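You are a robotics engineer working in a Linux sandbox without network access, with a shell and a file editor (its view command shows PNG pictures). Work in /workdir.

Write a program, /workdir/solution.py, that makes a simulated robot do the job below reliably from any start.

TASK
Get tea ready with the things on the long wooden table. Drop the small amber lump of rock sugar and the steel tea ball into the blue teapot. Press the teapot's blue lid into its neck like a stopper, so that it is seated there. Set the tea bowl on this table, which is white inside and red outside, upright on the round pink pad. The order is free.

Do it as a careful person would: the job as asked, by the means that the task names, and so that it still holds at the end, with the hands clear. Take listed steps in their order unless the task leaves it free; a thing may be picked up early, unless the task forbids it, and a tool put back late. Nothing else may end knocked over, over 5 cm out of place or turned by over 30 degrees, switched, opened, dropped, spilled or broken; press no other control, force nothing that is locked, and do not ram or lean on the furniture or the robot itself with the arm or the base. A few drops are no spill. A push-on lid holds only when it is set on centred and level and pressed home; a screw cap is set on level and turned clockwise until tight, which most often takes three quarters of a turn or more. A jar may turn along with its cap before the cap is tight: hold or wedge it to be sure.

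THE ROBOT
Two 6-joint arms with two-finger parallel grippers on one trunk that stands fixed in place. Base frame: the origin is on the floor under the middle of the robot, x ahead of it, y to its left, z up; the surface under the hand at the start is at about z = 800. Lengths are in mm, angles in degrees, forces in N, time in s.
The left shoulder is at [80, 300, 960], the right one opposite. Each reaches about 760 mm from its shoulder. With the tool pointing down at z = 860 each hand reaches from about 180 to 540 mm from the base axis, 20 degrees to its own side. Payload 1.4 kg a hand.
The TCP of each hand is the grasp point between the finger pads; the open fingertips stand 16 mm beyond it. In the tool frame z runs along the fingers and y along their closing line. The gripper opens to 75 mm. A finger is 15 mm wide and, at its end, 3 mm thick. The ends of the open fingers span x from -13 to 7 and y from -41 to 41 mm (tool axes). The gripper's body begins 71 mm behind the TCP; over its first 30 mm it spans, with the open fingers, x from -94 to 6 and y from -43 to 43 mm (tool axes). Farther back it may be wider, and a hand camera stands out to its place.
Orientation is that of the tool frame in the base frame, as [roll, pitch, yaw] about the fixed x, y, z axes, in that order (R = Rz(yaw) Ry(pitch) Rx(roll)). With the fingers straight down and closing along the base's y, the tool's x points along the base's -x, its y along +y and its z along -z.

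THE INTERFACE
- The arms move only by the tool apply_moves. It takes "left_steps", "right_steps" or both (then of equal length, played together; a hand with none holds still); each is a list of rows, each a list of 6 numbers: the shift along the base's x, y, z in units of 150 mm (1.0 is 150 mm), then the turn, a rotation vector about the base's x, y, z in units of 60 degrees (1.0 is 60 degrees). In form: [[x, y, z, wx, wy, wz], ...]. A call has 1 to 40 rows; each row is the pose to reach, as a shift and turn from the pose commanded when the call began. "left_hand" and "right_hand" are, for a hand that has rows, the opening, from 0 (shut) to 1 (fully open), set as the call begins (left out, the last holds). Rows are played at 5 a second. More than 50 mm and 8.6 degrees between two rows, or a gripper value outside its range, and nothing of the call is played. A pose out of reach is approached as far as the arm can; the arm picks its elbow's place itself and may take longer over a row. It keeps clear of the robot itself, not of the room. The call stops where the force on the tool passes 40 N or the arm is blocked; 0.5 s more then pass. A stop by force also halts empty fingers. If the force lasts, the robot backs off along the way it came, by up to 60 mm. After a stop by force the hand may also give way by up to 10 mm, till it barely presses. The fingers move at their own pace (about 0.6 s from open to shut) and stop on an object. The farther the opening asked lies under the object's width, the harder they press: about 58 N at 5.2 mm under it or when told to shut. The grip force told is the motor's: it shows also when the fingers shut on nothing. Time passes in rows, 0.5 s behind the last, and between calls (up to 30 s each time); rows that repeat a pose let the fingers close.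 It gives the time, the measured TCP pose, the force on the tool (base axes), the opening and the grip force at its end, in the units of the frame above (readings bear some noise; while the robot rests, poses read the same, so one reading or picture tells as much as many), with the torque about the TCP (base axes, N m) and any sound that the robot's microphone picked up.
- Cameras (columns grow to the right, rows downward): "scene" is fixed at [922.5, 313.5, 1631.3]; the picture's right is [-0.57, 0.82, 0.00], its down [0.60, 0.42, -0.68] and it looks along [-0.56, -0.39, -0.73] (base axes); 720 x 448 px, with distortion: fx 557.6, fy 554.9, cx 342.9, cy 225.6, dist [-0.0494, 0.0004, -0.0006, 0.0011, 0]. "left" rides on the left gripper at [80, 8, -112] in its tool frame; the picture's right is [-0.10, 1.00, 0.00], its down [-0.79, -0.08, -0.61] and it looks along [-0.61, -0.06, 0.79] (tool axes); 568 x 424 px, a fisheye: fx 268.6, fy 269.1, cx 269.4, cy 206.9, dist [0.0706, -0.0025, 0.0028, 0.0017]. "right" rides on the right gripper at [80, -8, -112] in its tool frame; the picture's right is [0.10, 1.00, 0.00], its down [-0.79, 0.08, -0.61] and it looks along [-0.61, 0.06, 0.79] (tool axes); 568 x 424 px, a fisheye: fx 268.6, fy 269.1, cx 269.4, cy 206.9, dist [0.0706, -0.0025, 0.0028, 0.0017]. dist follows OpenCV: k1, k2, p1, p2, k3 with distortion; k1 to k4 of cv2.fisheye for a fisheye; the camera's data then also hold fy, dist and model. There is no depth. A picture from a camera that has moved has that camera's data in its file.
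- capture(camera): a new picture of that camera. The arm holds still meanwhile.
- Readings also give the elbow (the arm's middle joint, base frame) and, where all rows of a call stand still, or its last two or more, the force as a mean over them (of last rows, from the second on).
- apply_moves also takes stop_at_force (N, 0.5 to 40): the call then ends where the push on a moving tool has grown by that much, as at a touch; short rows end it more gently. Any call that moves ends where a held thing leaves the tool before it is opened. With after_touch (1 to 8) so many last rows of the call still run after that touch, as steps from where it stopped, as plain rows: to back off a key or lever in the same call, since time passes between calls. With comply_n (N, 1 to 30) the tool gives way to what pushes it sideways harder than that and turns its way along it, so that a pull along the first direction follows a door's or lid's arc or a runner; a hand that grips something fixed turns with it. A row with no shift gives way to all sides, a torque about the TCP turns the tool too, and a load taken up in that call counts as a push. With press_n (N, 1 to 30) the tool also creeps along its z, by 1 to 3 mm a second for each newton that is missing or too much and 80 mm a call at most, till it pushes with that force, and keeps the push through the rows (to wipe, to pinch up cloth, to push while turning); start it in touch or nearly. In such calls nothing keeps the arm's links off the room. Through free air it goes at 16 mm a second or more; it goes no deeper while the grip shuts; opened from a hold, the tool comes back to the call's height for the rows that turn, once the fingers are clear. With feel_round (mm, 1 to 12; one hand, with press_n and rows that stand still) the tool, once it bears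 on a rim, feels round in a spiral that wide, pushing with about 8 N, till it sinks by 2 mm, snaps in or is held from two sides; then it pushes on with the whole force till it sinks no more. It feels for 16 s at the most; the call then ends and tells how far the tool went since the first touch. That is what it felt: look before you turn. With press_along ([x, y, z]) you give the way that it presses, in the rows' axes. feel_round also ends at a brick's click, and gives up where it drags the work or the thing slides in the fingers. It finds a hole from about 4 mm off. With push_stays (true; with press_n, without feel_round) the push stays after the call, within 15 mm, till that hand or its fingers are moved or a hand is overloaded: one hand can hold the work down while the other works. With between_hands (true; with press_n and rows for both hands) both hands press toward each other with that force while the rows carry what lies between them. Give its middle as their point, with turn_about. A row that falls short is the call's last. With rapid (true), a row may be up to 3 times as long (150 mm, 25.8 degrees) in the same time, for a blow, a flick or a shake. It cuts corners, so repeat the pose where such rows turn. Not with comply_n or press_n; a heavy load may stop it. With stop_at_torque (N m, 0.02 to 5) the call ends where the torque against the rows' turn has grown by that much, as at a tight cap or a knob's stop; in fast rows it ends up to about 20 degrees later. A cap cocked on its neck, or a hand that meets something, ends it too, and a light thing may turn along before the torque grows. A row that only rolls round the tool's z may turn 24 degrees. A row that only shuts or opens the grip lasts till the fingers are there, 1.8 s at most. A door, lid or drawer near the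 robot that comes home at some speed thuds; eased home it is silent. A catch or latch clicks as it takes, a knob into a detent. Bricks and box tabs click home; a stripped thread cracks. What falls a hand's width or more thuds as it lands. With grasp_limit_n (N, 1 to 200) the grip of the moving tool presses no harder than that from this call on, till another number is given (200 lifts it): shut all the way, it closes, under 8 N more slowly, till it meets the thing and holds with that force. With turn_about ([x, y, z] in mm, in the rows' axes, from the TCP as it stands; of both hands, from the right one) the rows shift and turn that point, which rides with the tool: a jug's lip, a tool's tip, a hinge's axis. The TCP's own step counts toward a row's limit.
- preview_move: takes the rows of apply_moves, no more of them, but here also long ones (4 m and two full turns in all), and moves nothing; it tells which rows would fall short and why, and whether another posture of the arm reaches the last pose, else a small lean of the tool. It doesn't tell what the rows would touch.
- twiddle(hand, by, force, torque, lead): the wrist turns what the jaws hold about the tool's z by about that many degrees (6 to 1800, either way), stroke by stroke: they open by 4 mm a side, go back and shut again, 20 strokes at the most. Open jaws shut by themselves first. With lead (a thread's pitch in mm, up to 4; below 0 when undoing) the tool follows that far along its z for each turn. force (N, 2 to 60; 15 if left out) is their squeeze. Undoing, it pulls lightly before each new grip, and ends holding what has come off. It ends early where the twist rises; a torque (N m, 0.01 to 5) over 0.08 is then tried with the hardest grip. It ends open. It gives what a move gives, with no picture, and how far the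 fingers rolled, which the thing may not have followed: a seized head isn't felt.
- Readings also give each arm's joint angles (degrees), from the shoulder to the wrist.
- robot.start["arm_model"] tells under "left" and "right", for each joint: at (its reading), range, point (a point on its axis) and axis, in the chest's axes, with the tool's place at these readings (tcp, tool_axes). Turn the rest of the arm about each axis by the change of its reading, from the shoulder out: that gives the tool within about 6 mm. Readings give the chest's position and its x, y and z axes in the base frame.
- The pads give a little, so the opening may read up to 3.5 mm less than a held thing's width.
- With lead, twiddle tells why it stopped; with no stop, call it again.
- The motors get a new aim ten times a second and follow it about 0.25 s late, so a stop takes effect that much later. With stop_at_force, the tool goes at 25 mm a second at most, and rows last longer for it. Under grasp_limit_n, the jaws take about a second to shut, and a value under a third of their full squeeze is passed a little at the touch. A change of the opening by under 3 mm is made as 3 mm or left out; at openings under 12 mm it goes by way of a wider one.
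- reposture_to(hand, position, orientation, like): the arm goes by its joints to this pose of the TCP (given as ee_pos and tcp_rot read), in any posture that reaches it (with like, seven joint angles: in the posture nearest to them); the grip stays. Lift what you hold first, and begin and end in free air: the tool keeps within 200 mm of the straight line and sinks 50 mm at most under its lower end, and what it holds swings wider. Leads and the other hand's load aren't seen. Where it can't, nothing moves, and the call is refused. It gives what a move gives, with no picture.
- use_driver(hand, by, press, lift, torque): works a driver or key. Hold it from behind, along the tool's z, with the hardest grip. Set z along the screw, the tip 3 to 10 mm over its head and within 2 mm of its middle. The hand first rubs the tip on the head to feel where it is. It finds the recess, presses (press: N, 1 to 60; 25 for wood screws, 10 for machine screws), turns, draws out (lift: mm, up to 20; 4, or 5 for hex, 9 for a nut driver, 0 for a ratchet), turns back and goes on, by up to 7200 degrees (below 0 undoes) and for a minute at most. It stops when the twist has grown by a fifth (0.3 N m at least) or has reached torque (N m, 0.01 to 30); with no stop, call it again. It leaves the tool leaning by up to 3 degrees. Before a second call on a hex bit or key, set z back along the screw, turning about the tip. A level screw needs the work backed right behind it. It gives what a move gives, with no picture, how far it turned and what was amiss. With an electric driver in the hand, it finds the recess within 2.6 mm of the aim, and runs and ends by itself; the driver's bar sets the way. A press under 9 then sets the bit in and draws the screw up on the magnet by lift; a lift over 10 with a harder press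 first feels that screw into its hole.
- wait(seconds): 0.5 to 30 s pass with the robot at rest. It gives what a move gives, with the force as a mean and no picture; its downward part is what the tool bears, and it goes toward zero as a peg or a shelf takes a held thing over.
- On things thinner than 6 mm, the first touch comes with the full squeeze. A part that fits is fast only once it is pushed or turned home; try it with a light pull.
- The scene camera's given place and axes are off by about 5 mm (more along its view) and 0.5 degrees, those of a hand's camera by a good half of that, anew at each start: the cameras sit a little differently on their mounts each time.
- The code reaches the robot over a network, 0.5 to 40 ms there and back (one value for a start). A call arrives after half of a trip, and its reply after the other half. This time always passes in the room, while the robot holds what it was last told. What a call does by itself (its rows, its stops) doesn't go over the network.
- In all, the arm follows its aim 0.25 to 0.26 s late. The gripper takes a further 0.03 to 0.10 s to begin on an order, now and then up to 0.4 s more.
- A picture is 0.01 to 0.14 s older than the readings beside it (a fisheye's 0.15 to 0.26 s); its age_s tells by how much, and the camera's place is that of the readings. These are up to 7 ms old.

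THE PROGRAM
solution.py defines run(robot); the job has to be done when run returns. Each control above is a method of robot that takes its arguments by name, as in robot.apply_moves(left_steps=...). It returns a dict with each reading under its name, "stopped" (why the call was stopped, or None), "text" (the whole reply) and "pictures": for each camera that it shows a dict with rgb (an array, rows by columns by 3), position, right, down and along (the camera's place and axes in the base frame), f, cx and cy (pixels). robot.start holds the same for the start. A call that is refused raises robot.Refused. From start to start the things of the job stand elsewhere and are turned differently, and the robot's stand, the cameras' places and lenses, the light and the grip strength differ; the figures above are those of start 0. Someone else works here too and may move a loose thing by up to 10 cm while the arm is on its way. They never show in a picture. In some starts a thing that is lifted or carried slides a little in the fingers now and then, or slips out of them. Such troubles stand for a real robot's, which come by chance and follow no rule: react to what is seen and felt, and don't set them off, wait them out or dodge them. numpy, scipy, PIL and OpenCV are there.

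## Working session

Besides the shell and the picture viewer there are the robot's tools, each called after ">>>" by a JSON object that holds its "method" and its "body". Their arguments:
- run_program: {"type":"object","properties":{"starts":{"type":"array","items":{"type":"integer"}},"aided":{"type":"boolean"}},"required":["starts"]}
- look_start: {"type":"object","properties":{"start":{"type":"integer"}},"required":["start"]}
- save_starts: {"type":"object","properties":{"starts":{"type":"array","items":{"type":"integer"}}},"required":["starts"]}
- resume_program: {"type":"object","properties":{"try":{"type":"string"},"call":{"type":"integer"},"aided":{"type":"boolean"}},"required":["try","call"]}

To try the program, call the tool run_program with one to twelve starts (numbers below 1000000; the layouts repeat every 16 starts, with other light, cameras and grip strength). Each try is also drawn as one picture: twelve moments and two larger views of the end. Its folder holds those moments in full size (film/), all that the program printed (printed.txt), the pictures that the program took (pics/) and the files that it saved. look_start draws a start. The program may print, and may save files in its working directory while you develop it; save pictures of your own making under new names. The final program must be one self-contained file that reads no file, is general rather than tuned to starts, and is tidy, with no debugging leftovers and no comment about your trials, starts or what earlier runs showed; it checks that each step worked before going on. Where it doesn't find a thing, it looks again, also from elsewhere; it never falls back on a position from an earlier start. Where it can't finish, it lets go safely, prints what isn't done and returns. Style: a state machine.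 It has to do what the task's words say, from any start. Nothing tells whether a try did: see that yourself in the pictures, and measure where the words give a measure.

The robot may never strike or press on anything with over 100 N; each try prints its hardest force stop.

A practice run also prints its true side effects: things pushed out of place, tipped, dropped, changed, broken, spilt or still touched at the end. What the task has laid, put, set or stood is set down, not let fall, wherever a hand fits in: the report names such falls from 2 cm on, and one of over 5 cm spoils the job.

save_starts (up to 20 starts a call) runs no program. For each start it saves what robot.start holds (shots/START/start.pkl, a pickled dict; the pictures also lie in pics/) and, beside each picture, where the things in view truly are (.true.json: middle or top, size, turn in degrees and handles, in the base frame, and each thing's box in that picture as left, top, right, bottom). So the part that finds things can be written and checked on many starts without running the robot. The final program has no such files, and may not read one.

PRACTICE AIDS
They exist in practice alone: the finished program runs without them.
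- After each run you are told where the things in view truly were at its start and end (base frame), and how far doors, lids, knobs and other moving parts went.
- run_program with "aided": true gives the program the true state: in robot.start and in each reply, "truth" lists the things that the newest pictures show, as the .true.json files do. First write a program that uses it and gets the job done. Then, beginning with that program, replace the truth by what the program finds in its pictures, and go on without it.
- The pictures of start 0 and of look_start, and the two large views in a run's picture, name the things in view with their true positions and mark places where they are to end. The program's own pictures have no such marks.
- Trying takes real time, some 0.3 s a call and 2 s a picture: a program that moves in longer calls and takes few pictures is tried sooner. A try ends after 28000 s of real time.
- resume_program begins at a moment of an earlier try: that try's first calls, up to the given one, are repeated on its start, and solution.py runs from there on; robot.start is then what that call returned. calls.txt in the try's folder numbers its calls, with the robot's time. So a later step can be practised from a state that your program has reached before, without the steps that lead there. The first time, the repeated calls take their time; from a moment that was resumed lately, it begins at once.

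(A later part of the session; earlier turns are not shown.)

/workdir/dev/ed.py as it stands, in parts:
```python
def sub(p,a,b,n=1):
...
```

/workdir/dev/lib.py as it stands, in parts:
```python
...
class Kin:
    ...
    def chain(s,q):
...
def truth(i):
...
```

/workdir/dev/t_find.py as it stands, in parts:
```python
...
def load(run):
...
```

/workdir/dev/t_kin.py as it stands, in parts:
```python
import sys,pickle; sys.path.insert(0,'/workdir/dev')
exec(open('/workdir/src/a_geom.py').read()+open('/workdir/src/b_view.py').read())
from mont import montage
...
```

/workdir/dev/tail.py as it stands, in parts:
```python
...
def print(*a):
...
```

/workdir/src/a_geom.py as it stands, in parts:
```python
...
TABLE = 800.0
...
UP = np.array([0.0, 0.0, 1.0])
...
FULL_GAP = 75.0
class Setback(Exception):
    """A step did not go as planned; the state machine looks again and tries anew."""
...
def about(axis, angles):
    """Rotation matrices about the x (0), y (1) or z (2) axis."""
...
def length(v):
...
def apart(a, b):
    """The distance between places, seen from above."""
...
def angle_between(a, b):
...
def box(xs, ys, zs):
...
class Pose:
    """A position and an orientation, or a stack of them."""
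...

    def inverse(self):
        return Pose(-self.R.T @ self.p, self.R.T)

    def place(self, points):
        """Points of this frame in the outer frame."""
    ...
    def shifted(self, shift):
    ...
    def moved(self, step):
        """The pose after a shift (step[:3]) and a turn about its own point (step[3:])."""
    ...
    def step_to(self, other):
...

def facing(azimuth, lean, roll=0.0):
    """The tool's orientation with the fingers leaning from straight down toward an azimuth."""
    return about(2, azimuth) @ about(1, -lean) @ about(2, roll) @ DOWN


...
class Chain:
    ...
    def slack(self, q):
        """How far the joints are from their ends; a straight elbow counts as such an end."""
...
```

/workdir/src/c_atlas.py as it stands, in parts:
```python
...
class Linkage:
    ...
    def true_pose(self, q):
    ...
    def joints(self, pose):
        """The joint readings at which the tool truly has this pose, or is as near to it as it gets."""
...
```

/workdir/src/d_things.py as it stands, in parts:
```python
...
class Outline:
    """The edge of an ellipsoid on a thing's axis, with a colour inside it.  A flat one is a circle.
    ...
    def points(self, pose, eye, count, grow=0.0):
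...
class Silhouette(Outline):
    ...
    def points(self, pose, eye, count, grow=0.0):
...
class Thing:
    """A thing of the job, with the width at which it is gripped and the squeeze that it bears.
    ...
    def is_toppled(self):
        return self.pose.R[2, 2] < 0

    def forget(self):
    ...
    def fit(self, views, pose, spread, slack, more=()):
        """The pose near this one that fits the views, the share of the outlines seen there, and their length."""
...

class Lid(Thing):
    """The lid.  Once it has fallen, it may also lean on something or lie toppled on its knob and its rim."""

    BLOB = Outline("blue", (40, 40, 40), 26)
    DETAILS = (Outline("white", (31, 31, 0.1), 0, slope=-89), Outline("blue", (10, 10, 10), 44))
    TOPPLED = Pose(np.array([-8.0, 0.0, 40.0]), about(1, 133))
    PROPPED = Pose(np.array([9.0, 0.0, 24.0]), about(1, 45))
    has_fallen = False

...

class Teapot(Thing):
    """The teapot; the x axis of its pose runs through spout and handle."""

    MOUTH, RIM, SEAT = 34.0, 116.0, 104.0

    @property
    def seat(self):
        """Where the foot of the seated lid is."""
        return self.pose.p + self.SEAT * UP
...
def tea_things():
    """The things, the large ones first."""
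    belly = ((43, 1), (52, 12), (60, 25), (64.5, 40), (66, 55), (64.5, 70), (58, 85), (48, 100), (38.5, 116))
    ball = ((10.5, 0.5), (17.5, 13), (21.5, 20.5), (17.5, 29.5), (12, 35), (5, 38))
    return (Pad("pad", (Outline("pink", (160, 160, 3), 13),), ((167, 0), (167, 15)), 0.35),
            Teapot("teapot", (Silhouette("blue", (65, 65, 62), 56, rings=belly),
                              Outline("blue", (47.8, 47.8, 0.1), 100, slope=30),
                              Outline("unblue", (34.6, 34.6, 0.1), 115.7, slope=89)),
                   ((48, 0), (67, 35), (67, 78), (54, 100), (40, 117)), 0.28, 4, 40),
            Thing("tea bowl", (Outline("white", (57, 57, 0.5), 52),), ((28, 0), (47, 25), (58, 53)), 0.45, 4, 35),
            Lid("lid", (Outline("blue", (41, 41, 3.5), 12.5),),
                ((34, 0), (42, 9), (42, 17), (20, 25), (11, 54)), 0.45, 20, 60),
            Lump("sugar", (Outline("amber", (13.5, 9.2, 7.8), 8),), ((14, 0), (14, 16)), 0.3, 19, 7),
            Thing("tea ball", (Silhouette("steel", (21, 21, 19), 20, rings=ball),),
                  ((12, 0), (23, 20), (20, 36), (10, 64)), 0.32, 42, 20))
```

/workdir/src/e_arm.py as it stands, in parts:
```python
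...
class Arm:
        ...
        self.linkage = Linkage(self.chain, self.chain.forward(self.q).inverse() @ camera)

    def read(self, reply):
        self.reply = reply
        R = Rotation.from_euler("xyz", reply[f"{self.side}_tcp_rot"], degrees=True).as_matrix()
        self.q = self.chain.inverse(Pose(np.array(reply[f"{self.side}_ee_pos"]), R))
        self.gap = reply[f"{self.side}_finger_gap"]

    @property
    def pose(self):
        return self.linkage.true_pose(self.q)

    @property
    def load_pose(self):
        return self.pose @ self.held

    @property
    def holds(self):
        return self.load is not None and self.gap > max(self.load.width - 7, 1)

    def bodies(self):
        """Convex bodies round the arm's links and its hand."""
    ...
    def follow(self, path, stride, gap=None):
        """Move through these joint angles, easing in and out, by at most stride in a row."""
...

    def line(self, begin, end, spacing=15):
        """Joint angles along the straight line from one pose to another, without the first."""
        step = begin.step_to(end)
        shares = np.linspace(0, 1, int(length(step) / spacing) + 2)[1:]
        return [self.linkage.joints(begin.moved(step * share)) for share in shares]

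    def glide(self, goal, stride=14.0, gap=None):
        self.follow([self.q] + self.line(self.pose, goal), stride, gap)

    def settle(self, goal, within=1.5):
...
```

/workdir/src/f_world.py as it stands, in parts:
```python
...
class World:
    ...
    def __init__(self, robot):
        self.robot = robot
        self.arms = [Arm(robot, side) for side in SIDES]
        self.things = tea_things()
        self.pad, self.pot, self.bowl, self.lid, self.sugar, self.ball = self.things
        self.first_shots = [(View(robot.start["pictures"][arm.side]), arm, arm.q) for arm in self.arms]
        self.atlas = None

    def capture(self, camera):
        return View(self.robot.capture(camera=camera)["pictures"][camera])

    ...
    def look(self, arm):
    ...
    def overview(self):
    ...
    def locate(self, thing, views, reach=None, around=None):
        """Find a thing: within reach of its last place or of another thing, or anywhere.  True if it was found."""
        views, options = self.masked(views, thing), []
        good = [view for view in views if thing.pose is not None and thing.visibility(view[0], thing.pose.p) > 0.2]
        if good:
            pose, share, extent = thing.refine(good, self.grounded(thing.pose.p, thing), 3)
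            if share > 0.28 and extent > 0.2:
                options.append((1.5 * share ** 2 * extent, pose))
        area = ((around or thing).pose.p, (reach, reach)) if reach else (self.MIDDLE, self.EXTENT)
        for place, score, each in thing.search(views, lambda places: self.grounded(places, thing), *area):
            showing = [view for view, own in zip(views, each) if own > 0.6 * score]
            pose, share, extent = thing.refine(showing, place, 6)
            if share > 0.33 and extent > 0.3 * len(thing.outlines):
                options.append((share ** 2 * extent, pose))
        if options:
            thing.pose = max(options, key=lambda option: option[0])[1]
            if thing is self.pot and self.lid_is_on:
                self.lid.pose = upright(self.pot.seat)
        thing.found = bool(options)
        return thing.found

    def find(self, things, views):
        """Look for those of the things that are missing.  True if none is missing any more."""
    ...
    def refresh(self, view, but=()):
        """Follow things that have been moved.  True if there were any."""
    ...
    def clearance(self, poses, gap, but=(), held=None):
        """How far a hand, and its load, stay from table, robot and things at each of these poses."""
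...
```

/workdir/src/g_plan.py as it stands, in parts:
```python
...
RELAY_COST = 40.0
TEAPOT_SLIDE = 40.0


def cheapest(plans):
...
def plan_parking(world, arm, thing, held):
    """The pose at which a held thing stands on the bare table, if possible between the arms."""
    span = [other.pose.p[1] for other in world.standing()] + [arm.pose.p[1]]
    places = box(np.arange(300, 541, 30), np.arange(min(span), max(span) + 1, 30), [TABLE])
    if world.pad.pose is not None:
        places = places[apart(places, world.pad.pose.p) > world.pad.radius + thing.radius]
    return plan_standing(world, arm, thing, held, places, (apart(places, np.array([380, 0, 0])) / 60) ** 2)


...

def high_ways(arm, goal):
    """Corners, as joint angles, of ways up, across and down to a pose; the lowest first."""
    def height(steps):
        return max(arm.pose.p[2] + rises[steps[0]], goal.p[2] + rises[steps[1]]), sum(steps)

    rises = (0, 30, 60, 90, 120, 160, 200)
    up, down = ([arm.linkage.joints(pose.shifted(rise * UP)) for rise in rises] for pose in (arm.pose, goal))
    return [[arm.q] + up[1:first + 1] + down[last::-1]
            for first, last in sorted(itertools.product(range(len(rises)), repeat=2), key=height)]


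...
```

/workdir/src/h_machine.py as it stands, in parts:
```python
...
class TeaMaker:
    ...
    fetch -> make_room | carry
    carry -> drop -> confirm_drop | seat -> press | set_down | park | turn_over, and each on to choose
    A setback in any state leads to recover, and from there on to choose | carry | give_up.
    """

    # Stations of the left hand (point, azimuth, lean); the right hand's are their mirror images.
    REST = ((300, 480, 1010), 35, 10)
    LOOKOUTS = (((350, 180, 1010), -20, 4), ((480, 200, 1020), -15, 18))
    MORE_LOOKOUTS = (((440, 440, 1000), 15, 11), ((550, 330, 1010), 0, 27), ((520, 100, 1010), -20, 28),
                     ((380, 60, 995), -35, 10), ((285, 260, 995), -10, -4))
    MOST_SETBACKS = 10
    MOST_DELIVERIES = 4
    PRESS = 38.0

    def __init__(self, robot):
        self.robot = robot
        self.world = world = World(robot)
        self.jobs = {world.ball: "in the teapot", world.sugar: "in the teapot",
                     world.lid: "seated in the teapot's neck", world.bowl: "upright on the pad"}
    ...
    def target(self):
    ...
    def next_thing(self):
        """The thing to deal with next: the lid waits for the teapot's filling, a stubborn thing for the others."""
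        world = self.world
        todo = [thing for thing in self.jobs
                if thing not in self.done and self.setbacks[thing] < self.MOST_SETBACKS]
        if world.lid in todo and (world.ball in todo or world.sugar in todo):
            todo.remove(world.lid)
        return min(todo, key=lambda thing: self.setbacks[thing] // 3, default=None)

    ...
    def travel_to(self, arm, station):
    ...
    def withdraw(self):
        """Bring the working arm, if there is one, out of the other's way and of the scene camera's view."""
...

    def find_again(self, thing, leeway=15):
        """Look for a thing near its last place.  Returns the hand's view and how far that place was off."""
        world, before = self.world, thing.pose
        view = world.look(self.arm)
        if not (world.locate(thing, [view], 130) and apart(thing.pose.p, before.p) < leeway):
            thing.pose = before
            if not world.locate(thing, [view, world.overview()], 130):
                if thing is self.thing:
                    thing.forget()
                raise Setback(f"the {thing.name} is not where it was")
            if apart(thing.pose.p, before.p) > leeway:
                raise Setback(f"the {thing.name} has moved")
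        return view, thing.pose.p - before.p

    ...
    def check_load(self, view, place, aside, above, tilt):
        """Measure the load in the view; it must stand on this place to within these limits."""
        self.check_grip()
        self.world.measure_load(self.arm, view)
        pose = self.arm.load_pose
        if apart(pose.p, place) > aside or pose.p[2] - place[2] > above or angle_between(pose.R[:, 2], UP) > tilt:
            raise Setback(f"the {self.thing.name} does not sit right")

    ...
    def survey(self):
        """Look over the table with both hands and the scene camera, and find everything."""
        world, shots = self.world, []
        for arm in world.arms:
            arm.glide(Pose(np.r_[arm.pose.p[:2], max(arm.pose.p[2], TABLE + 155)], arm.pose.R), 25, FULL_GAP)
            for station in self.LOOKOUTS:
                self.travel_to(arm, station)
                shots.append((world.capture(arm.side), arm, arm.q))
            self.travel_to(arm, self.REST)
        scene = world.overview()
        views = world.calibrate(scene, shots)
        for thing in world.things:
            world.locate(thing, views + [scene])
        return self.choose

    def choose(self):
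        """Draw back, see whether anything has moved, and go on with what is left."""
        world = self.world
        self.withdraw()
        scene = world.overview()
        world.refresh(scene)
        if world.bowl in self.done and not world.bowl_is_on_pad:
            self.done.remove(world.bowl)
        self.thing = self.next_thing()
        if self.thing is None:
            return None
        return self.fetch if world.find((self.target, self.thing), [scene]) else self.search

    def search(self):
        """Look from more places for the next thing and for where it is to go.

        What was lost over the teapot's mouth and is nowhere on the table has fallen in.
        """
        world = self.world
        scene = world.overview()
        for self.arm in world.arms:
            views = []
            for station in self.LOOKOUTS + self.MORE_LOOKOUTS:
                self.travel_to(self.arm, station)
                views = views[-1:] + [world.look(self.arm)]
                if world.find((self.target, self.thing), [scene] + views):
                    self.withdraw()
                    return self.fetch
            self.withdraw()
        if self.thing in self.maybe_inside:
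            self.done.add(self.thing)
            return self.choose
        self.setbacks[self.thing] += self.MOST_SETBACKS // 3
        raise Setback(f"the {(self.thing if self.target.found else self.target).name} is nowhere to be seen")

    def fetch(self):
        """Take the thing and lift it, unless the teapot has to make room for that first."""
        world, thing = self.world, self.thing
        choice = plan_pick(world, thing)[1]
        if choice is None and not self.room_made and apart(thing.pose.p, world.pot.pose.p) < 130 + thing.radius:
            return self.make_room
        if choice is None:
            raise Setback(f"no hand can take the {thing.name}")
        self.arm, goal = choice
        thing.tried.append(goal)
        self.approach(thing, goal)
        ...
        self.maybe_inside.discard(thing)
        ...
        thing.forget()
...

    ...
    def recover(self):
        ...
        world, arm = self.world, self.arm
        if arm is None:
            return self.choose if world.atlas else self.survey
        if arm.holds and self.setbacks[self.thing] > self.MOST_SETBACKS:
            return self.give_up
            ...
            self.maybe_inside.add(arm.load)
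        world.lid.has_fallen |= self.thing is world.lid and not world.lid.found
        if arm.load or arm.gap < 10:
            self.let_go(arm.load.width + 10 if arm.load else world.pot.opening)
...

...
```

```bash
cd /workdir; ls runs | tail -12; ls runs/039_start2006; tail -40 runs/039_start2006/trace.txt; cat dev/t_route.py; cat dev/base.py dev/ed.py dev/show.py
```

```text
038_start2000
038_start2001
038_start2002
038_start2003
038_start2004
038_start2005
039_start2006
039_start2007
039_start2008
039_start2009
039_start2010
039_start2011
calls.txt
film
film.png
log.pkl
pics
printed.txt
solution.py
trace.txt
   #121 locate tea bowl 2 False    (K 0.21 0.9 @361,105) (0.48 0.25 1.0 @347,105)
Setback: the tea bowl is not where it was
#121 STATE recover tea bowl
#122 STATE choose tea bowl
   #124 locate tea bowl 1 True [811.6 207.5 800.1]   (0.60 0.41 0.6 @362,103) (0.54 0.33 1.0) (0.50 0.26 0.7 @838,176) (0.46 0.30 1.0 @789,218)
#124 STATE fetch tea bowl
Setback: no hand can take the tea bowl
#124 STATE recover tea bowl
#124 STATE choose tea bowl
#125 STATE fetch tea bowl
Setback: no hand can take the tea bowl
#125 STATE recover tea bowl
#125 STATE choose tea bowl
#126 STATE fetch tea bowl
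Setback: no hand can take the tea bowl
#126 STATE recover tea bowl
#126 STATE choose tea bowl
#127 STATE fetch tea bowl
Setback: no hand can take the tea bowl
#127 STATE recover tea bowl
#127 STATE choose tea bowl
#128 STATE fetch tea bowl
Setback: no hand can take the tea bowl
#128 STATE recover tea bowl
#128 STATE choose tea bowl
   #129 locate tea bowl 1 True [808.7 207.4 800.1]  [-2.9 -0.1 -0. ] (K 0.30 1.0) (0.55 0.42 1.0)
#129 STATE fetch tea bowl
Setback: no hand can take the tea bowl
#129 STATE recover tea bowl
#129 STATE choose tea bowl
#130 STATE fetch tea bowl
Setback: no hand can take the tea bowl
#130 STATE recover tea bowl
#130 STATE choose tea bowl
#131 STATE fetch tea bowl
Setback: no hand can take the tea bowl
#131 STATE recover tea bowl
#131 STATE choose tea bowl
Not done: the tea bowl is not known to be upright on the pad.
END calls 133 cpu 36 MB 379
exec(open('/workdir/dev/t_plan.py').read().split("if __name__")[0])
def carry_stats(w,th,im=None):
    ch=plan_pick(w,th)[1]
    if ch is None: return 'nopick'
    arm,pose=ch; held=pose.inverse()@th.pose
    c,goal=plan_delivery(w,arm,th,held)
    if goal is None: return 'park'
    keep=th.pose; arm.q=arm.linkage.joints(pose.shifted(35*UP)); arm.load,arm.held,arm.gap=th,held,th.width; th.pose=None
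    t0=time.time(); path=route(w,arm,goal.shifted((42 if th is w.lid else 35)*UP)); dt=time.time()-t0
    T=[arm.linkage.true_pose(q) for q in path]; L=[t@held for t in T]
    P=np.array([l.p for l in L]); ds=length(np.diff(P,axis=0)); z=P[1:,2]-TABLE
    room=w.clearance(Pose(np.array([t.p for t in T]),np.array([t.R for t in T])),arm.gap,(th,),th.hull(held))
    arm.load=None; th.pose=keep; pad=w.pad.pose.p
    if im is not None:
        px=lambda p:(int((pad[1]+600-p[1])/3),int((pad[0]+200-p[0])/3))
        cv2.rectangle(im,px(pad+[400,585,0]),px(pad+[-470,-335,0]),(90,120,150),-1)
        for t in w.standing():
            for x,y,_,r,_ in t.tubes(): cv2.circle(im,px((x,y)),int(r/3),(255,200,0),1)
        for p,t in zip(P,T): cv2.circle(im,px(p),19,(255,255,255) if p[2]<880 else (0,0,255),1); cv2.line(im,px(t.p),px(t.backed(200).p),(0,0,0),1)
        cv2.circle(im,px(arm.chain.root),5,(0,255,0),-1)
    return '%s z %3.0f..%3.0f len %3.0f tilt %2.0f room %2.0f/%2.0f/%2.0f slack %2.0f edge front %3.0f right %3.0f %.1fs'%(arm.side[0],z.min(),z.max(),ds.sum(),max(angle_between(l.R[:,2],UP) for l in L),room[0],room[3:-3].min(),room[-1],arm.chain.slack(path).min(),P[:,0].min()-pad[0]+470,P[:,1].min()-pad[1]+335,dt)
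if __name__=='__main__':
  ims=[]
  for i in range(16):
    w=layout(i); w.ball.pose=w.sugar.pose=None; w.lid.pose=upright(w.pot.seat); ims.append(np.full((310,360,3),40,np.uint8))
    print('%2d'%i,carry_stats(w,w.bowl,ims[-1]),flush=True)
  montage(ims,'/workdir/pics/m.png',4,360,[str(i) for i in range(16)])
import sys,pickle,json,glob,time; sys.path.insert(0,'/workdir/dev')
for _f in sorted(glob.glob('/workdir/src/[a-z]_*.py')): exec(compile(open(_f).read(),_f,'exec'))
from mont import montage
from lib import start,truth
np.set_printoptions(suppress=True,linewidth=200,precision=2)
def rd(o,s): return Pose(np.array(o[s+'_ee_pos']),Rotation.from_euler('xyz',o[s+'_tcp_rot'],degrees=True).as_matrix())
def bgr(v,g=0.7): return (255*(v.rgb/255)**g).astype(np.uint8)[...,::-1].copy()

from replay import load_log
NAMES={'pad':'quilted pot pad','teapot':'teapot','tea bowl':'tea bowl','lid':'teapot lid','sugar':'rock sugar lump','tea ball':'filled tea ball'}
def cached(run):
    V=pickle.load(open(run+'/views.pkl','rb')); L=load_log(run); T={}
    for i,(n,k,o) in enumerate(L):
        for c,p in o.get('pictures',{}).items(): T[p['file'].split('/')[-1]]={t['name']:t for t in o.get('truth',[])}
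    for d in V: d['truth']=T[d['pic']['file'].split('/')[-1]]; d['run']=run.split('/')[-1]
    return V
def view_of(d):
    v=View(dict(d['pic'],rgb=cv2.imread(d['pic']['file'])[...,::-1])); v.pose=Pose(*d['pose']); sh=v.clear.shape
    v.clear=np.float32(np.unpackbits(d['clear'])[:sh[0]*sh[1]].reshape(sh)); v.past_hand=np.float32(np.unpackbits(d['past'])[:sh[0]*sh[1]].reshape(sh)); return v
def world_of(d):
    w=World.__new__(World); w.things=tea_things(); w.pad,w.pot,w.bowl,w.lid,w.sugar,w.ball=w.things
    for t in w.things: t.pose=Pose(*d['things'][t.name]) if t.name in d['things'] else None
    w.by={t.name:t for t in w.things}; return w
def draw(v,thing,pose,im=None,col=(0,255,0),Z=1):
    im=cv2.resize(bgr(v),None,fx=Z,fy=Z,interpolation=cv2.INTER_CUBIC) if im is None else im
    for o in thing.outlines:
        P=o.points(pose,v.pose.p,60)
        for u,s in zip(v.project(P),np.broadcast_to(o.shown(pose,v.pose.p,P),60)):
            if s: cv2.circle(im,tuple(np.round((u+.5)*Z-.5).astype(int)),1 if Z>1 else 0,col,-1)
    return im
def crop(im,v,p,half,Z=1):
    u=(v.project(p)*Z).astype(int); h=int(half/v.pixel_size(p)*Z); return cv2.getRectSubPix(im,(2*h,2*h),tuple(map(float,u)))
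def sub(p,a,b,n=1):
    p='/workdir/src/'+p; s=open(p).read(); assert s.count(a)>=1,(p,a); open(p,'w').write(s.replace(a,b) if n==0 else s.replace(a,b,n))
# show.py cols width run:call ... -> pics/m.png
import sys,os; sys.path.insert(0,'/workdir/dev')
from replay import *
from mont import montage
ims=[];labs=[];C={}
for a in sys.argv[3:]:
    r,cs=a.split(':'); r=glob.glob('/workdir/runs/'+r)[0]; L=C.setdefault(r,None) or load_log(r); C[r]=L
    for c in cs.split(','):
        i=int(c)
        while L[i][0]!='capture': i-=1
        im=cv2.imread(list(L[i][2]['pictures'].values())[0]['file']); ims.append((255*(im/255.)**.75).astype(np.uint8)); labs.append(r.split('/')[-1]+' #%d'%i)
if os.path.exists('/workdir/pics/m.png'): os.remove('/workdir/pics/m.png')
montage(ims,'/workdir/pics/m.png',int(sys.argv[1]),int(sys.argv[2]),labs)
```

```bash
cd /workdir; python3 dev/show.py 3 560 039_start2006:108,111,116,120,121,124; grep -n "" runs/039_start2006/trace.txt | sed -n '/STATE set_down/,+22p'; cat dev/t_plan.py; cat dev/t_top.py | head -60
```

```text
73:#109 STATE set_down tea bowl
74:  #110 !! stopped in row 15 (left hand): the held thing left the tool; the commanded pose is now the measured one []
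75:Setback: the left arm has stopped: stopped in row 15 (left hand): the held thing left the tool; the commanded pose is now the measured one
76:#110 STATE recover tea bowl
77:   #111 grip left 14 -> 14.0 0.0 [ 424.3  155.2 1032.1] lean 41
78:#112 STATE choose tea bowl
79:   #114 locate tea bowl 1 True [362.9 108.4 799.8]   (0.59 0.53 0.6) (0.54 0.28 1.0 @810,207) (0.49 0.31 0.7 @840,177) (0.45 0.33 1.0 @788,216)
80:#114 STATE fetch tea bowl
81:   #116 locate tea bowl 1 False    (K 0.00 0.5 @363,108) (0.49 0.16 0.6 @324,129)
82:   #117 locate tea bowl 2 True [362.5 104.6 799.9]  [-0.5 -3.8  0. ] (K 0.21 1.1 @362,109) (0.53 0.38 0.6)
83:   #120 locate tea bowl 1 False    (K 0.07 0.5 @359,107) (0.55 0.12 0.7 @300,107)
84:   #121 locate tea bowl 2 False    (K 0.21 0.9 @361,105) (0.48 0.25 1.0 @347,105)
85:Setback: the tea bowl is not where it was
86:#121 STATE recover tea bowl
87:#122 STATE choose tea bowl
88:   #124 locate tea bowl 1 True [811.6 207.5 800.1]   (0.60 0.41 0.6 @362,103) (0.54 0.33 1.0) (0.50 0.26 0.7 @838,176) (0.46 0.30 1.0 @789,218)
89:#124 STATE fetch tea bowl
90:Setback: no hand can take the tea bowl
91:#124 STATE recover tea bowl
92:#124 STATE choose tea bowl
93:#125 STATE fetch tea bowl
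94:Setback: no hand can take the tea bowl
95:#125 STATE recover tea bowl
exec(open('/workdir/dev/base.py').read())
N=['quilted pot pad','teapot','tea bowl','teapot lid','rock sugar lump','filled tea ball']
class Fake:
    def __init__(s,st): s.start=st
def desc(arm,pose):
    q=arm.chain.inverse(pose); return 'lean %2.0f yaw %3.0f roll %4.0f slack %2.0f'%(angle_between(pose.R[:,2],-UP),q[4],q[5],arm.chain.slack(q))
def layout(i):
    w=World(Fake(start(i))); T=truth(i)
    for k in range(i+16,76,16): T={**truth(k),**T}
    for th,n in zip(w.things,N): th.pose=Pose(np.r_[T[n]['centre'][:2],TABLE],about(2,T[n].get('yaw',0)))
    return w
def go(w,i,only=None):
    for th in (w.ball,w.sugar,w.lid,w.bowl):
        t0=time.time()
        if not only or th.name in only:
            ch=plan_pick(w,th)[1]
            if ch is None: print(i,'nopick',th.pose.p); continue
            arm,pose=ch
            held=pose.inverse()@th.pose
            c,p2=plan_delivery(w,arm,th,held); tag=''
            if p2 is None: c,p2=plan_parking(w,arm,th,held); tag='PARK'
            end=(p2@held).place([0,0,th.outlines[0].height if th in (w.ball,w.sugar) else 0])
            print(i,'%-8s'%th.name,arm.side[0],desc(arm,pose),'room %3.0f'%w.clearance(pose[None],th.opening,(th,))[0],'| cost %.1f'%c,desc(arm,p2),(end-(w.pad if th is w.bowl else w.pot).pose.p).round(0),tag,'%.1fs'%(time.time()-t0),flush=True)
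        if th is w.lid: th.pose=Pose(w.pot.seat,np.eye(3))
        elif th is not w.bowl: th.pose=None
if __name__=='__main__':
    for i in map(int,sys.argv[1:]): go(layout(i),i)
# stance of a fallen lid from scene + hand view: t_top.py run:first_call:last_call ...
exec(open('/workdir/dev/base.py').read())
def az(p): return np.degrees(np.arctan2(p.R[1,2],p.R[0,2]))
for a in sys.argv[1:]:
  r,c0,c1=a.split(':')
  for run in sorted(glob.glob('/workdir/runs/'+r)):
    out=[]; D=[d for d in cached(run) if int(c0)<=d['call']<=int(c1)]; S=[d for d in D if d['side']=='scene']
    for d in [d for d in D if d['side']!='scene'][:7]:
      s=min(S,key=lambda s:abs(s['call']-d['call'])); T=s['truth'].get('teapot lid')
      w=world_of(d)
      if w.pot.pose is None:
          for t in (w.pad,w.pot,w.bowl):
              t.pose=Pose(np.r_[s['truth'][NAMES[t.name]]['centre'][:2],TABLE],about(2,s['truth'][NAMES[t.name]].get('yaw',0))) if NAMES[t.name] in s['truth'] else None
      w.lid.forget(); w.lid.has_fallen=True
      fits=[]; f=w.lid.fit
      w.lid.fit=lambda *a:(lambda r:(fits.append(r) if a[2]==[3,3,3,5,5,5] else 0,r)[1])(f(*a))
      if w.locate(w.lid,[view_of(s),view_of(d)]):
        i=[i for i,x in enumerate(fits) if x[0] is w.lid.pose][0]//2*2
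        out.append('%d%s:%s t%.0f/%s%s (T%.2f U%.2f)'%(d['call'],d['side'][0],'%.0fmm'%length(w.lid.pose.place([0,0,27])-T['centre']) if T else '?',angle_between(w.lid.pose.R[:,2],UP),T and T.get('tilt'),' az%.0f'%az(w.lid.pose) if w.lid.is_toppled else '',fits[i][1],fits[i+1][1]))
    print(run.split('/')[-1],' | '.join(out),flush=True)
```

View /workdir/pics/m.png

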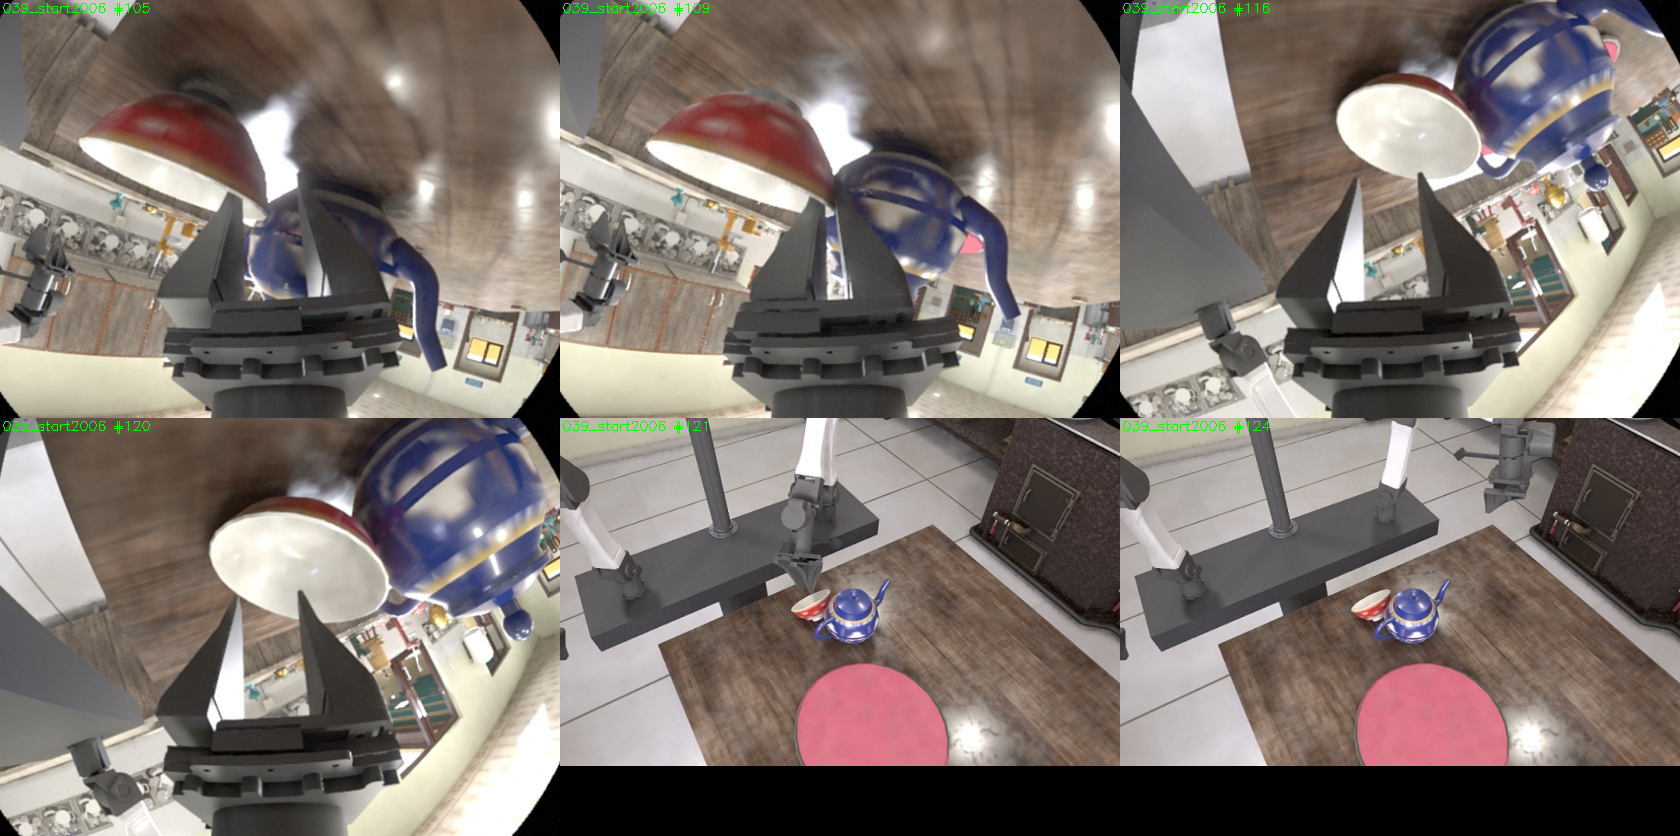

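```bash
cd /workdir; cp -r src old/src_ctx8_begin; cat > /tmp/e1.py <<'EOF'
exec(open('/workdir/dev/ed.py').read())
# ---- geometry
sub('a_geom.py','''def facing(azimuth''','''def between(corners, spacing):
    """Poses along the straight lines through these poses, without the first."""
    legs = [(a, a.step_to(b)) for a, b in zip(corners, corners[1:])]
    return [begin.moved(step * share) for begin, step in legs
            for share in np.linspace(0, 1, int(length(step) / spacing) + 2)[1:]]


def facing(azimuth''')
sub('a_geom.py','''    def inverse(self):
        return Pose(-self.R.T''','''    @property
    def tilt(self):
        return angle_between(self.R[:, 2], UP)

    def inverse(self):
        return Pose(-self.R.T''')
sub('e_arm.py','''    def line(self, begin, end, spacing=15):
        """Joint angles along the straight line from one pose to another, without the first."""
        step = begin.step_to(end)
        shares = np.linspace(0, 1, int(length(step) / spacing) + 2)[1:]
        return [self.linkage.joints(begin.moved(step * share)) for share in shares]

    def glide(self, goal, stride=14.0, gap=None):
        self.follow([self.q] + self.line(self.pose, goal), stride, gap)
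''','''    def glide(self, goal, stride=14.0, gap=None):
        self.follow([self.q] + [self.linkage.joints(pose) for pose in between([self.pose, goal], 15)], stride, gap)
''')
# ---- things
sub('d_things.py','''        return self.pose.R[2, 2] < 0
''','''        return self.pose is not None and self.pose.tilt > 90
''')
s=open('/workdir/src/d_things.py').read()
a=s.index('class Lid(Thing):'); b=s.index('class Teapot(Thing):')
s=s[:a]+'''class Dish(Thing):
    """A thing that may, after a fall, lean on something or lie about as FALLEN tells, turned any way."""

    FALLEN = Pose(np.array([-22.0, 0.0, 10.0]), about(1, 25))
    UNDERSIDE = ()

    @property
    def may_have_fallen(self):
        return self.pose is None and bool(self.tried)

    @property
    def is_tilted(self):
        return self.pose is not None and self.pose.tilt > 7

    def tubes(self):
        if not self.is_tilted:
            return super().tubes()
        hull = self.hull()
        middle = (hull.min(0) + hull.max(0)) / 2
        return [(*middle[:2], -1, apart(hull, middle).max(), hull[:, 2].max())]

    def refine(self, views, place, spread):
        if self.may_have_fallen:
            return self.fit_stance(views, place)
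        if not self.is_tilted:
            return super().refine(views, place, spread)
        return self.fit(views, Pose(np.r_[place[:2], self.pose.p[2]], self.pose.R), [spread, spread, 1, 0, 0, 0],
                        spread + 4, self.UNDERSIDE if self.is_toppled else ())

    def fit_stance(self, views, place):
        """Like refine, for any way in which it can lie.  One view alone does not tell which it is."""
        def fitted(*arguments):
            pose, share, extent = self.fit(views, *arguments)
            return pose, share * (pose.tilt < self.FALLEN.tilt + 24), extent

        fits = [fitted(Pose(place, about(2, azimuth)) @ self.FALLEN, [8, 8, 3, 6, 6, 15], 14, self.UNDERSIDE)
                for azimuth in range(0, 360, 30)]
        fallen, standing = max(fits, key=lambda fit: fit[1] ** 2 * fit[2]), super().refine(views, place, 10)
        fits = [fitted(guess[0], [3, 3, 3, 5, 5, 5], 8) for guess in (fallen, standing)]
        pose, share, extent = max(fits, key=lambda fit: fit[1])
        return pose, share * (share > 0.55 and extent > 1.4), extent


class Lid(Dish):
    """The lid.  Toppled, it lies on its knob and its rim; propped on the edge of its plug, it sinks onto its foot."""

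    FALLEN = Pose(np.array([-8.0, 0.0, 40.0]), about(1, 133))
    PROPPED = Pose(np.array([9.0, 0.0, 24.0]), about(1, 45))
    UNDERSIDE = (Outline("white", (31, 31, 0.1), 0, slope=-89), Outline("blue", (10, 10, 10), 44))
    BLOB = Outline("blue", (40, 40, 40), 26)

    def probes(self, poses, eye):
        if self.may_have_fallen or self.is_toppled:
            return [self.BLOB.points(poses, eye, 12, grow) for grow in (-32, -22, -12, -3, 12)]
        return super().probes(poses, eye)


'''+s[b:]
s=s.replace('''            Thing("tea bowl", (''','''            Dish("tea bowl", (''')
open('/workdir/src/d_things.py','w').write(s)
# ---- plan
s=open('/workdir/src/g_plan.py').read()
a=s.index('def high_ways(')
s=s[:a]+'''def lack_of_room(world, arm, poses, margin):
    """How much of a margin the hand and its load lack along a way; less of it is asked near the way's ends."""
    poses = Pose(np.array([pose.p for pose in poses]), np.array([pose.R for pose in poses]))
    room = world.clearance(poses, max(arm.gap, 1), (arm.load,), arm.load.hull(arm.held) if arm.load else None)
    if room.min() < min(room[0] - 1, room[-1] - 1, 4):
        return np.inf
    asked = np.min([room[end] - 2 + 0.2 * length(poses.p - poses.p[end]) for end in (0, -1)], 0)
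    return max(np.max(np.minimum(asked, margin) - room), 0)


def high_ways(arm, goal):
    """Corners, as joint angles, of ways up, across and down to a pose; the lowest first."""
    def height(steps):
        return max(arm.pose.p[2] + rises[steps[0]], goal.p[2] + rises[steps[1]]), sum(steps)

    rises = (0, 30, 60, 90, 120, 160, 200)
    up, down = ([arm.linkage.joints(pose.shifted(rise * UP)) for rise in rises] for pose in (arm.pose, goal))
    return [[arm.q] + up[1:first + 1] + down[last::-1]
            for first, last in sorted(itertools.product(range(len(rises)), repeat=2), key=height)]


def low_ways(world, arm, goal):
    """Corners of level ways to a pose, the shortest first: aside, ahead past what is between, and back in."""
    begin, end, ways = arm.load_pose, goal @ arm.held, []
    for aside, ahead, back in itertools.product(range(-330, 331, 30), (0.5, 0.75, 0.95), (0, 10)):
        out = begin.p + [0, aside, 0]
        past = Pose(out + [ahead, 0, 1] * (end.p - begin.p), end.R)
        ways += [[begin, begin.shifted([-back, 0, 0]), Pose(out, about(2, yaw) @ begin.R), past, end]
                 for yaw in (0, aside / 20)]
    for way in sorted(ways, key=lambda way: length(np.diff([pose.p for pose in way], axis=0)).sum()):
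        corners = [pose @ arm.held.inverse() for pose in way]
        poses = between(corners, 30)
        if (lack_of_room(world, arm, corners[:1] + poses, LOW_MARGIN) < 3
                and min(arm.chain.slack(arm.linkage.joints(pose)) for pose in corners[2:4]) > 2):
            yield [arm.q] + [arm.linkage.joints(pose) for pose in poses]


def plan_way(world, arm, ways, margin, enough):
    """Joint angles along the first way that lacks little enough of a margin, or else along the one that lacks least."""
    plans = []
    for corners in ways:
        path = np.vstack([np.linspace(a, b, int(np.abs(b - a).max() / 2) + 1, endpoint=False)
                          for a, b in zip(corners, corners[1:])] + corners[-1:])
        plans.append((lack_of_room(world, arm, [arm.linkage.true_pose(q) for q in path], margin), path))
        if plans[-1][0] <= enough:
            break
    return cheapest(plans)


def route(world, arm, goal):
    """Joint angles that lead to a pose.  The bowl goes round things if it can, so that it has not far to fall."""
    lack, path = plan_way(world, arm, low_ways(world, arm, goal) if arm.load is world.bowl else (), LOW_MARGIN, 3)
    if lack > 6:
        path = plan_way(world, arm, high_ways(arm, goal), HIGH_MARGIN, 0)[1]
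    if path is None:
        raise Setback(f"no free way for the {arm.side} hand")
    return path
'''
s=s.replace('''TEAPOT_SLIDE = 40.0
''','''TEAPOT_SLIDE = 40.0
HIGH_MARGIN, LOW_MARGIN = 25.0, 20.0
''')
s=s.replace('''    """The pose at which a held thing stands on the bare table, if possible between the arms."""
    span = [other.pose.p[1] for other in world.standing()] + [arm.pose.p[1]]
    places = box(np.arange(300, 541, 30), np.arange(min(span), max(span) + 1, 30), [TABLE])
''','''    """The pose at which a held thing stands on the bare table, if possible between the arms."""
    places = box(np.arange(300, 571, 30), np.arange(-420, 421, 30), [TABLE])
    places = places[np.all((places > np.min(world.sightings, 0) + [40, 20, -1])
                           & (places < np.max(world.sightings, 0) - [0, 20, -1]), -1)]
''')
open('/workdir/src/g_plan.py','w').write(s)
EOF
python3 /tmp/e1.py; python3 - <<'EOF'
import sys; sys.path.insert(0,'/workdir/dev')
from lib import truth
import numpy as np
N=['quilted pot pad','teapot','tea bowl','teapot lid','rock sugar lump','filled tea ball']
for i in range(16):
    T=truth(i)
    for k in range(i+16,76,16): T={**truth(k),**T}
    pad=np.array(T[N[0]]['centre'])
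    print(i,'edges near %d right %d left %d |'%(pad[0]-470,pad[1]-335,pad[1]+585),' '.join('%s(%d,%d)'%(n.split()[-1],*T[n]['centre'][:2]) for n in N))
EOF
```

```text
0 edges near 270 right -450 left 470 | pad(740,-115) teapot(492,55) bowl(327,73) lid(406,-188) lump(497,245) ball(381,189)
1 edges near 270 right -450 left 470 | pad(740,-115) teapot(470,-130) bowl(337,-71) lid(489,-327) lump(526,119) ball(427,188)
2 edges near 270 right -550 left 370 | pad(740,-215) teapot(466,-118) bowl(318,-95) lid(571,-446) lump(438,73) ball(292,78)
3 edges near 220 right -350 left 570 | pad(690,-15) teapot(446,46) bowl(290,90) lid(451,-220) lump(587,213) ball(477,294)
4 edges near 320 right -600 left 320 | pad(790,-265) teapot(520,-254) bowl(390,-258) lid(416,-463) lump(656,36) ball(424,-67)
5 edges near 220 right -400 left 520 | pad(690,-65) teapot(420,29) bowl(269,-73) lid(445,-259) lump(477,270) ball(399,262)
6 edges near 220 right -300 left 620 | pad(690,35) teapot(435,153) bowl(290,125) lid(400,-214) lump(595,346) ball(478,320)
7 edges near 220 right -300 left 620 | pad(690,35) teapot(420,193) bowl(276,150) lid(437,-163) lump(382,350) ball(367,425)
8 edges near 270 right -250 left 670 | pad(740,85) teapot(470,75) bowl(328,91) lid(446,-112) lump(559,279) ball(453,267)
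9 edges near 220 right -200 left 720 | pad(690,135) teapot(420,69) bowl(280,99) lid(490,-155) lump(476,378) ball(276,220)
10 edges near 220 right -350 left 570 | pad(690,-15) teapot(436,133) bowl(272,82) lid(427,-192) lump(577,429) ball(435,441)
11 edges near 220 right -350 left 570 | pad(690,-15) teapot(420,95) bowl(267,78) lid(455,-95) lump(411,401) ball(407,293)
12 edges near 320 right -100 left 820 | pad(790,235) teapot(520,187) bowl(390,183) lid(415,12) lump(529,464) ball(496,347)
13 edges near 270 right -450 left 470 | pad(740,-115) teapot(482,-121) bowl(318,-164) lid(517,-410) lump(508,69) ball(350,-33)
14 edges near 270 right -250 left 670 | pad(740,85) teapot(481,79) bowl(315,53) lid(465,-172) lump(631,336) ball(330,190)
15 edges near 220 right -300 left 620 | pad(690,35) teapot(420,122) bowl(278,140) lid(442,-137) lump(358,361) ball(465,361)
```

```bash
cd /workdir; cat > /tmp/e2.py <<'EOF'
exec(open('/workdir/dev/ed.py').read())
sub('g_plan.py','''    """The pose at which a held thing stands on the bare table, if possible between the arms."""
    places = box(np.arange(300, 571, 30), np.arange(-420, 421, 30), [TABLE])
    places = places[np.all((places > np.min(world.sightings, 0) + [40, 20, -1])
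                           & (places < np.max(world.sightings, 0) - [0, 20, -1]), -1)]
''','''    """The pose at which a held thing stands on the bare table, if possible between the arms.

    The table is known to reach as far as things have been seen on it.
    """
    low, high = np.min(world.sightings, 0), np.max(world.sightings, 0)
    places = box(np.arange(max(low[0] + 40, 300), 571, 30), np.arange(low[1] + 20, high[1] - 20, 30), [TABLE])
''')
sub('f_world.py','''        self.atlas = None

''','''        self.atlas = None
        self.sightings = []

''')
sub('f_world.py','''            thing.pose = max(options, key=lambda option: option[0])[1]
            if thing is self.pot''','''            thing.pose = max(options, key=lambda option: option[0])[1]
            self.sightings.append(thing.pose.p)
            if thing is self.pot''')
sub('h_machine.py','''    MORE_LOOKOUTS = (((440, 440, 1000), 15, 11), ((550, 330, 1010), 0, 27), ((520, 100, 1010), -20, 28),
                     ((380, 60, 995), -35, 10), ((285, 260, 995), -10, -4))
''','''    MORE_LOOKOUTS = ((((440, 440, 1000), 15, 11), ((550, 330, 1010), 0, 27)),
                     (((520, 100, 1010), -20, 28), ((380, 60, 995), -35, 10), ((285, 260, 995), -10, -4)))
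''')
sub('h_machine.py','''    def find_again(self''','''    def tour(self, stations, look):
        """What look(arm) gives at each of these stations, for one hand after the other."""
        sights = []
        for self.arm in self.world.arms:
            for station in stations:
                self.travel_to(self.arm, station)
                sights.append(look(self.arm))
            self.withdraw()
        return sights

    def find_again(self''')
sub('h_machine.py','''        world, shots = self.world, []
        for arm in world.arms:
            arm.glide(Pose(np.r_[arm.pose.p[:2], max(arm.pose.p[2], TABLE + 155)], arm.pose.R), 25, FULL_GAP)
            for station in self.LOOKOUTS:
                self.travel_to(arm, station)
                shots.append((world.capture(arm.side), arm, arm.q))
            self.travel_to(arm, self.REST)
        scene = world.overview()
''','''        world = self.world
        for arm in world.arms:
            arm.glide(Pose(np.r_[arm.pose.p[:2], max(arm.pose.p[2], TABLE + 155)], arm.pose.R), 25, FULL_GAP)
        shots = self.tour(self.LOOKOUTS, lambda arm: (world.capture(arm.side), arm, arm.q))
        scene = world.overview()
''')
sub('h_machine.py','''        scene = world.overview()
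        world.refresh(scene)
''','''        world.refresh(world.overview())
''')
sub('h_machine.py','''        return self.fetch if world.find((self.target, self.thing), [scene]) else self.search
''','''        return self.fetch if self.target.found and self.thing.found else self.search
''')
sub('h_machine.py','''        """Look from more places for''','''        """Look from more and more places for''')
sub('h_machine.py','''        scene = world.overview()
        for self.arm in world.arms:
            views = []
            for station in self.LOOKOUTS + self.MORE_LOOKOUTS:
                self.travel_to(self.arm, station)
                views = views[-1:] + [world.look(self.arm)]
                if world.find((self.target, self.thing), [scene] + views):
                    self.withdraw()
                    return self.fetch
            self.withdraw()
''','''        for stations in (self.LOOKOUTS, *self.MORE_LOOKOUTS):
            if world.find((self.target, self.thing), self.tour(stations, world.look) + [world.overview()]):
                return self.fetch
''')
sub('h_machine.py','''        if choice is None:
            raise Setback(f"no hand can take''','''        if choice is None:
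            thing.forget()
            raise Setback(f"no hand can take''')
sub('h_machine.py','''        if arm is None:
            return self.choose if world.atlas else self.survey
''','''        if world.atlas is None:
            return self.survey
        if arm is None:
            return self.choose
''')
sub('h_machine.py','''        world.lid.has_fallen |= self.thing is world.lid and not world.lid.found
''','')
sub('h_machine.py','''angle_between(pose.R[:, 2], UP) > tilt:''','''pose.tilt > tilt:''')
EOF
python3 /tmp/e2.py; grep -n "angle_between(.*UP)" src/*; sed -i 's/w.lid.has_fallen=True/w.lid.tried=[1]/' dev/*.py; grep -ln has_fallen dev/*.py; sed -i 's/^def world_of(d):/def world_of(d):/; s/w=World.__new__(World); w.things/w=World.__new__(World); w.sightings=[]; w.things/' dev/base.py; sed -i 's/^    return w$/    w.sightings=[t.pose.p for t in w.things]; return w/' dev/t_plan.py; python3 dev/t_route.py
```

```text
src/a_geom.py:98:        return angle_between(self.R[:, 2], UP)
src/g_plan.py:116:            return cost + (angle_between(poses.R[..., 2], -UP) / 30) ** 4
 0 r z  35.. 51 len 640 tilt  0 room 35/28/35 slack  7 edge front  57 right 283 0.7s
 1 r z  41..164 len 559 tilt  0 room 19/27/35 slack  3 edge front  67 right 330 1.7s
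 2 r z  35.. 50 len 707 tilt  0 room 23/21/35 slack 10 edge front  48 right 215 0.7s
 3 r z  35.. 50 len 752 tilt  0 room 35/29/35 slack  7 edge front  70 right 170 0.9s
 4 r z  35.. 50 len 711 tilt  0 room 10/15/35 slack  5 edge front  60 right 131 0.8s
 5 r z  35.. 50 len 578 tilt  0 room 29/22/35 slack 11 edge front  49 right 207 0.3s
 6 l z  35.. 50 len 1119 tilt  0 room 23/17/35 slack  3 edge front  70 right 339 1.4s
 7 l z  35.. 50 len 639 tilt  0 room 20/18/35 slack  9 edge front  56 right 235 0.6s
 8 l z  35.. 50 len 726 tilt  0 room 18/20/35 slack  7 edge front  58 right 341 0.8s
 9 l z  35.. 50 len 665 tilt  0 room 19/19/35 slack  9 edge front  60 right 299 0.6s
10 r z  35.. 50 len 605 tilt  0 room 35/35/35 slack  8 edge front  52 right 252 0.6s
11 r z  35.. 51 len 654 tilt  0 room 26/26/35 slack  8 edge front  47 right 218 0.6s
12 l z  35.. 50 len 670 tilt  0 room 10/14/35 slack  4 edge front  60 right 283 0.8s
13 r z  35.. 50 len 728 tilt  0 room 28/28/35 slack  7 edge front  48 right 105 0.8s
14 l z  35.. 50 len 760 tilt  0 room 35/32/35 slack  7 edge front  45 right 303 0.9s
15 l z  35.. 50 len 905 tilt  0 room 18/20/35 slack 11 edge front  58 right 339 1.4s
```

```bash
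cd /workdir; cat > /tmp/e3.py <<'EOF'
exec(open('/workdir/dev/ed.py').read())
sub('g_plan.py','''LOW_MARGIN) < 3
''','''LOW_MARGIN) < 8
''')
sub('g_plan.py','''    if lack > 6:
''','''    if lack > 8:
''')
EOF
python3 /tmp/e3.py; python3 dev/t_route.py
```

```text
 0 r z  35.. 51 len 640 tilt  0 room 35/28/35 slack  7 edge front  57 right 283 0.6s
 1 r z  35.. 50 len 873 tilt  0 room 19/16/35 slack  7 edge front  57 right  49 2.3s
 2 r z  35.. 50 len 707 tilt  0 room 23/21/35 slack 10 edge front  48 right 215 0.8s
 3 r z  35.. 50 len 752 tilt  0 room 35/29/35 slack  7 edge front  70 right 170 0.8s
 4 r z  35.. 50 len 711 tilt  0 room 10/15/35 slack  5 edge front  60 right 131 1.0s
 5 r z  35.. 50 len 578 tilt  0 room 29/22/35 slack 11 edge front  49 right 207 0.5s
 6 l z  35.. 50 len 1119 tilt  0 room 23/17/35 slack  3 edge front  70 right 339 2.3s
 7 l z  35.. 50 len 639 tilt  0 room 20/18/35 slack  9 edge front  56 right 235 0.5s
 8 l z  35.. 50 len 726 tilt  0 room 18/20/35 slack  7 edge front  58 right 341 1.2s
 9 l z  35.. 50 len 665 tilt  0 room 19/19/35 slack  9 edge front  60 right 299 0.6s
10 r z  35.. 50 len 605 tilt  0 room 35/35/35 slack  8 edge front  52 right 252 1.0s
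11 r z  35.. 51 len 654 tilt  0 room 26/26/35 slack  8 edge front  47 right 218 0.6s
12 l z  35.. 50 len 670 tilt  0 room 10/14/35 slack  4 edge front  60 right 283 1.1s
13 r z  35.. 50 len 728 tilt  0 room 28/28/35 slack  7 edge front  48 right 105 0.9s
14 l z  35.. 50 len 760 tilt  0 room 35/32/35 slack  7 edge front  45 right 303 0.9s
15 l z  35.. 50 len 905 tilt  0 room 18/20/35 slack 11 edge front  58 right 339 1.6s
```

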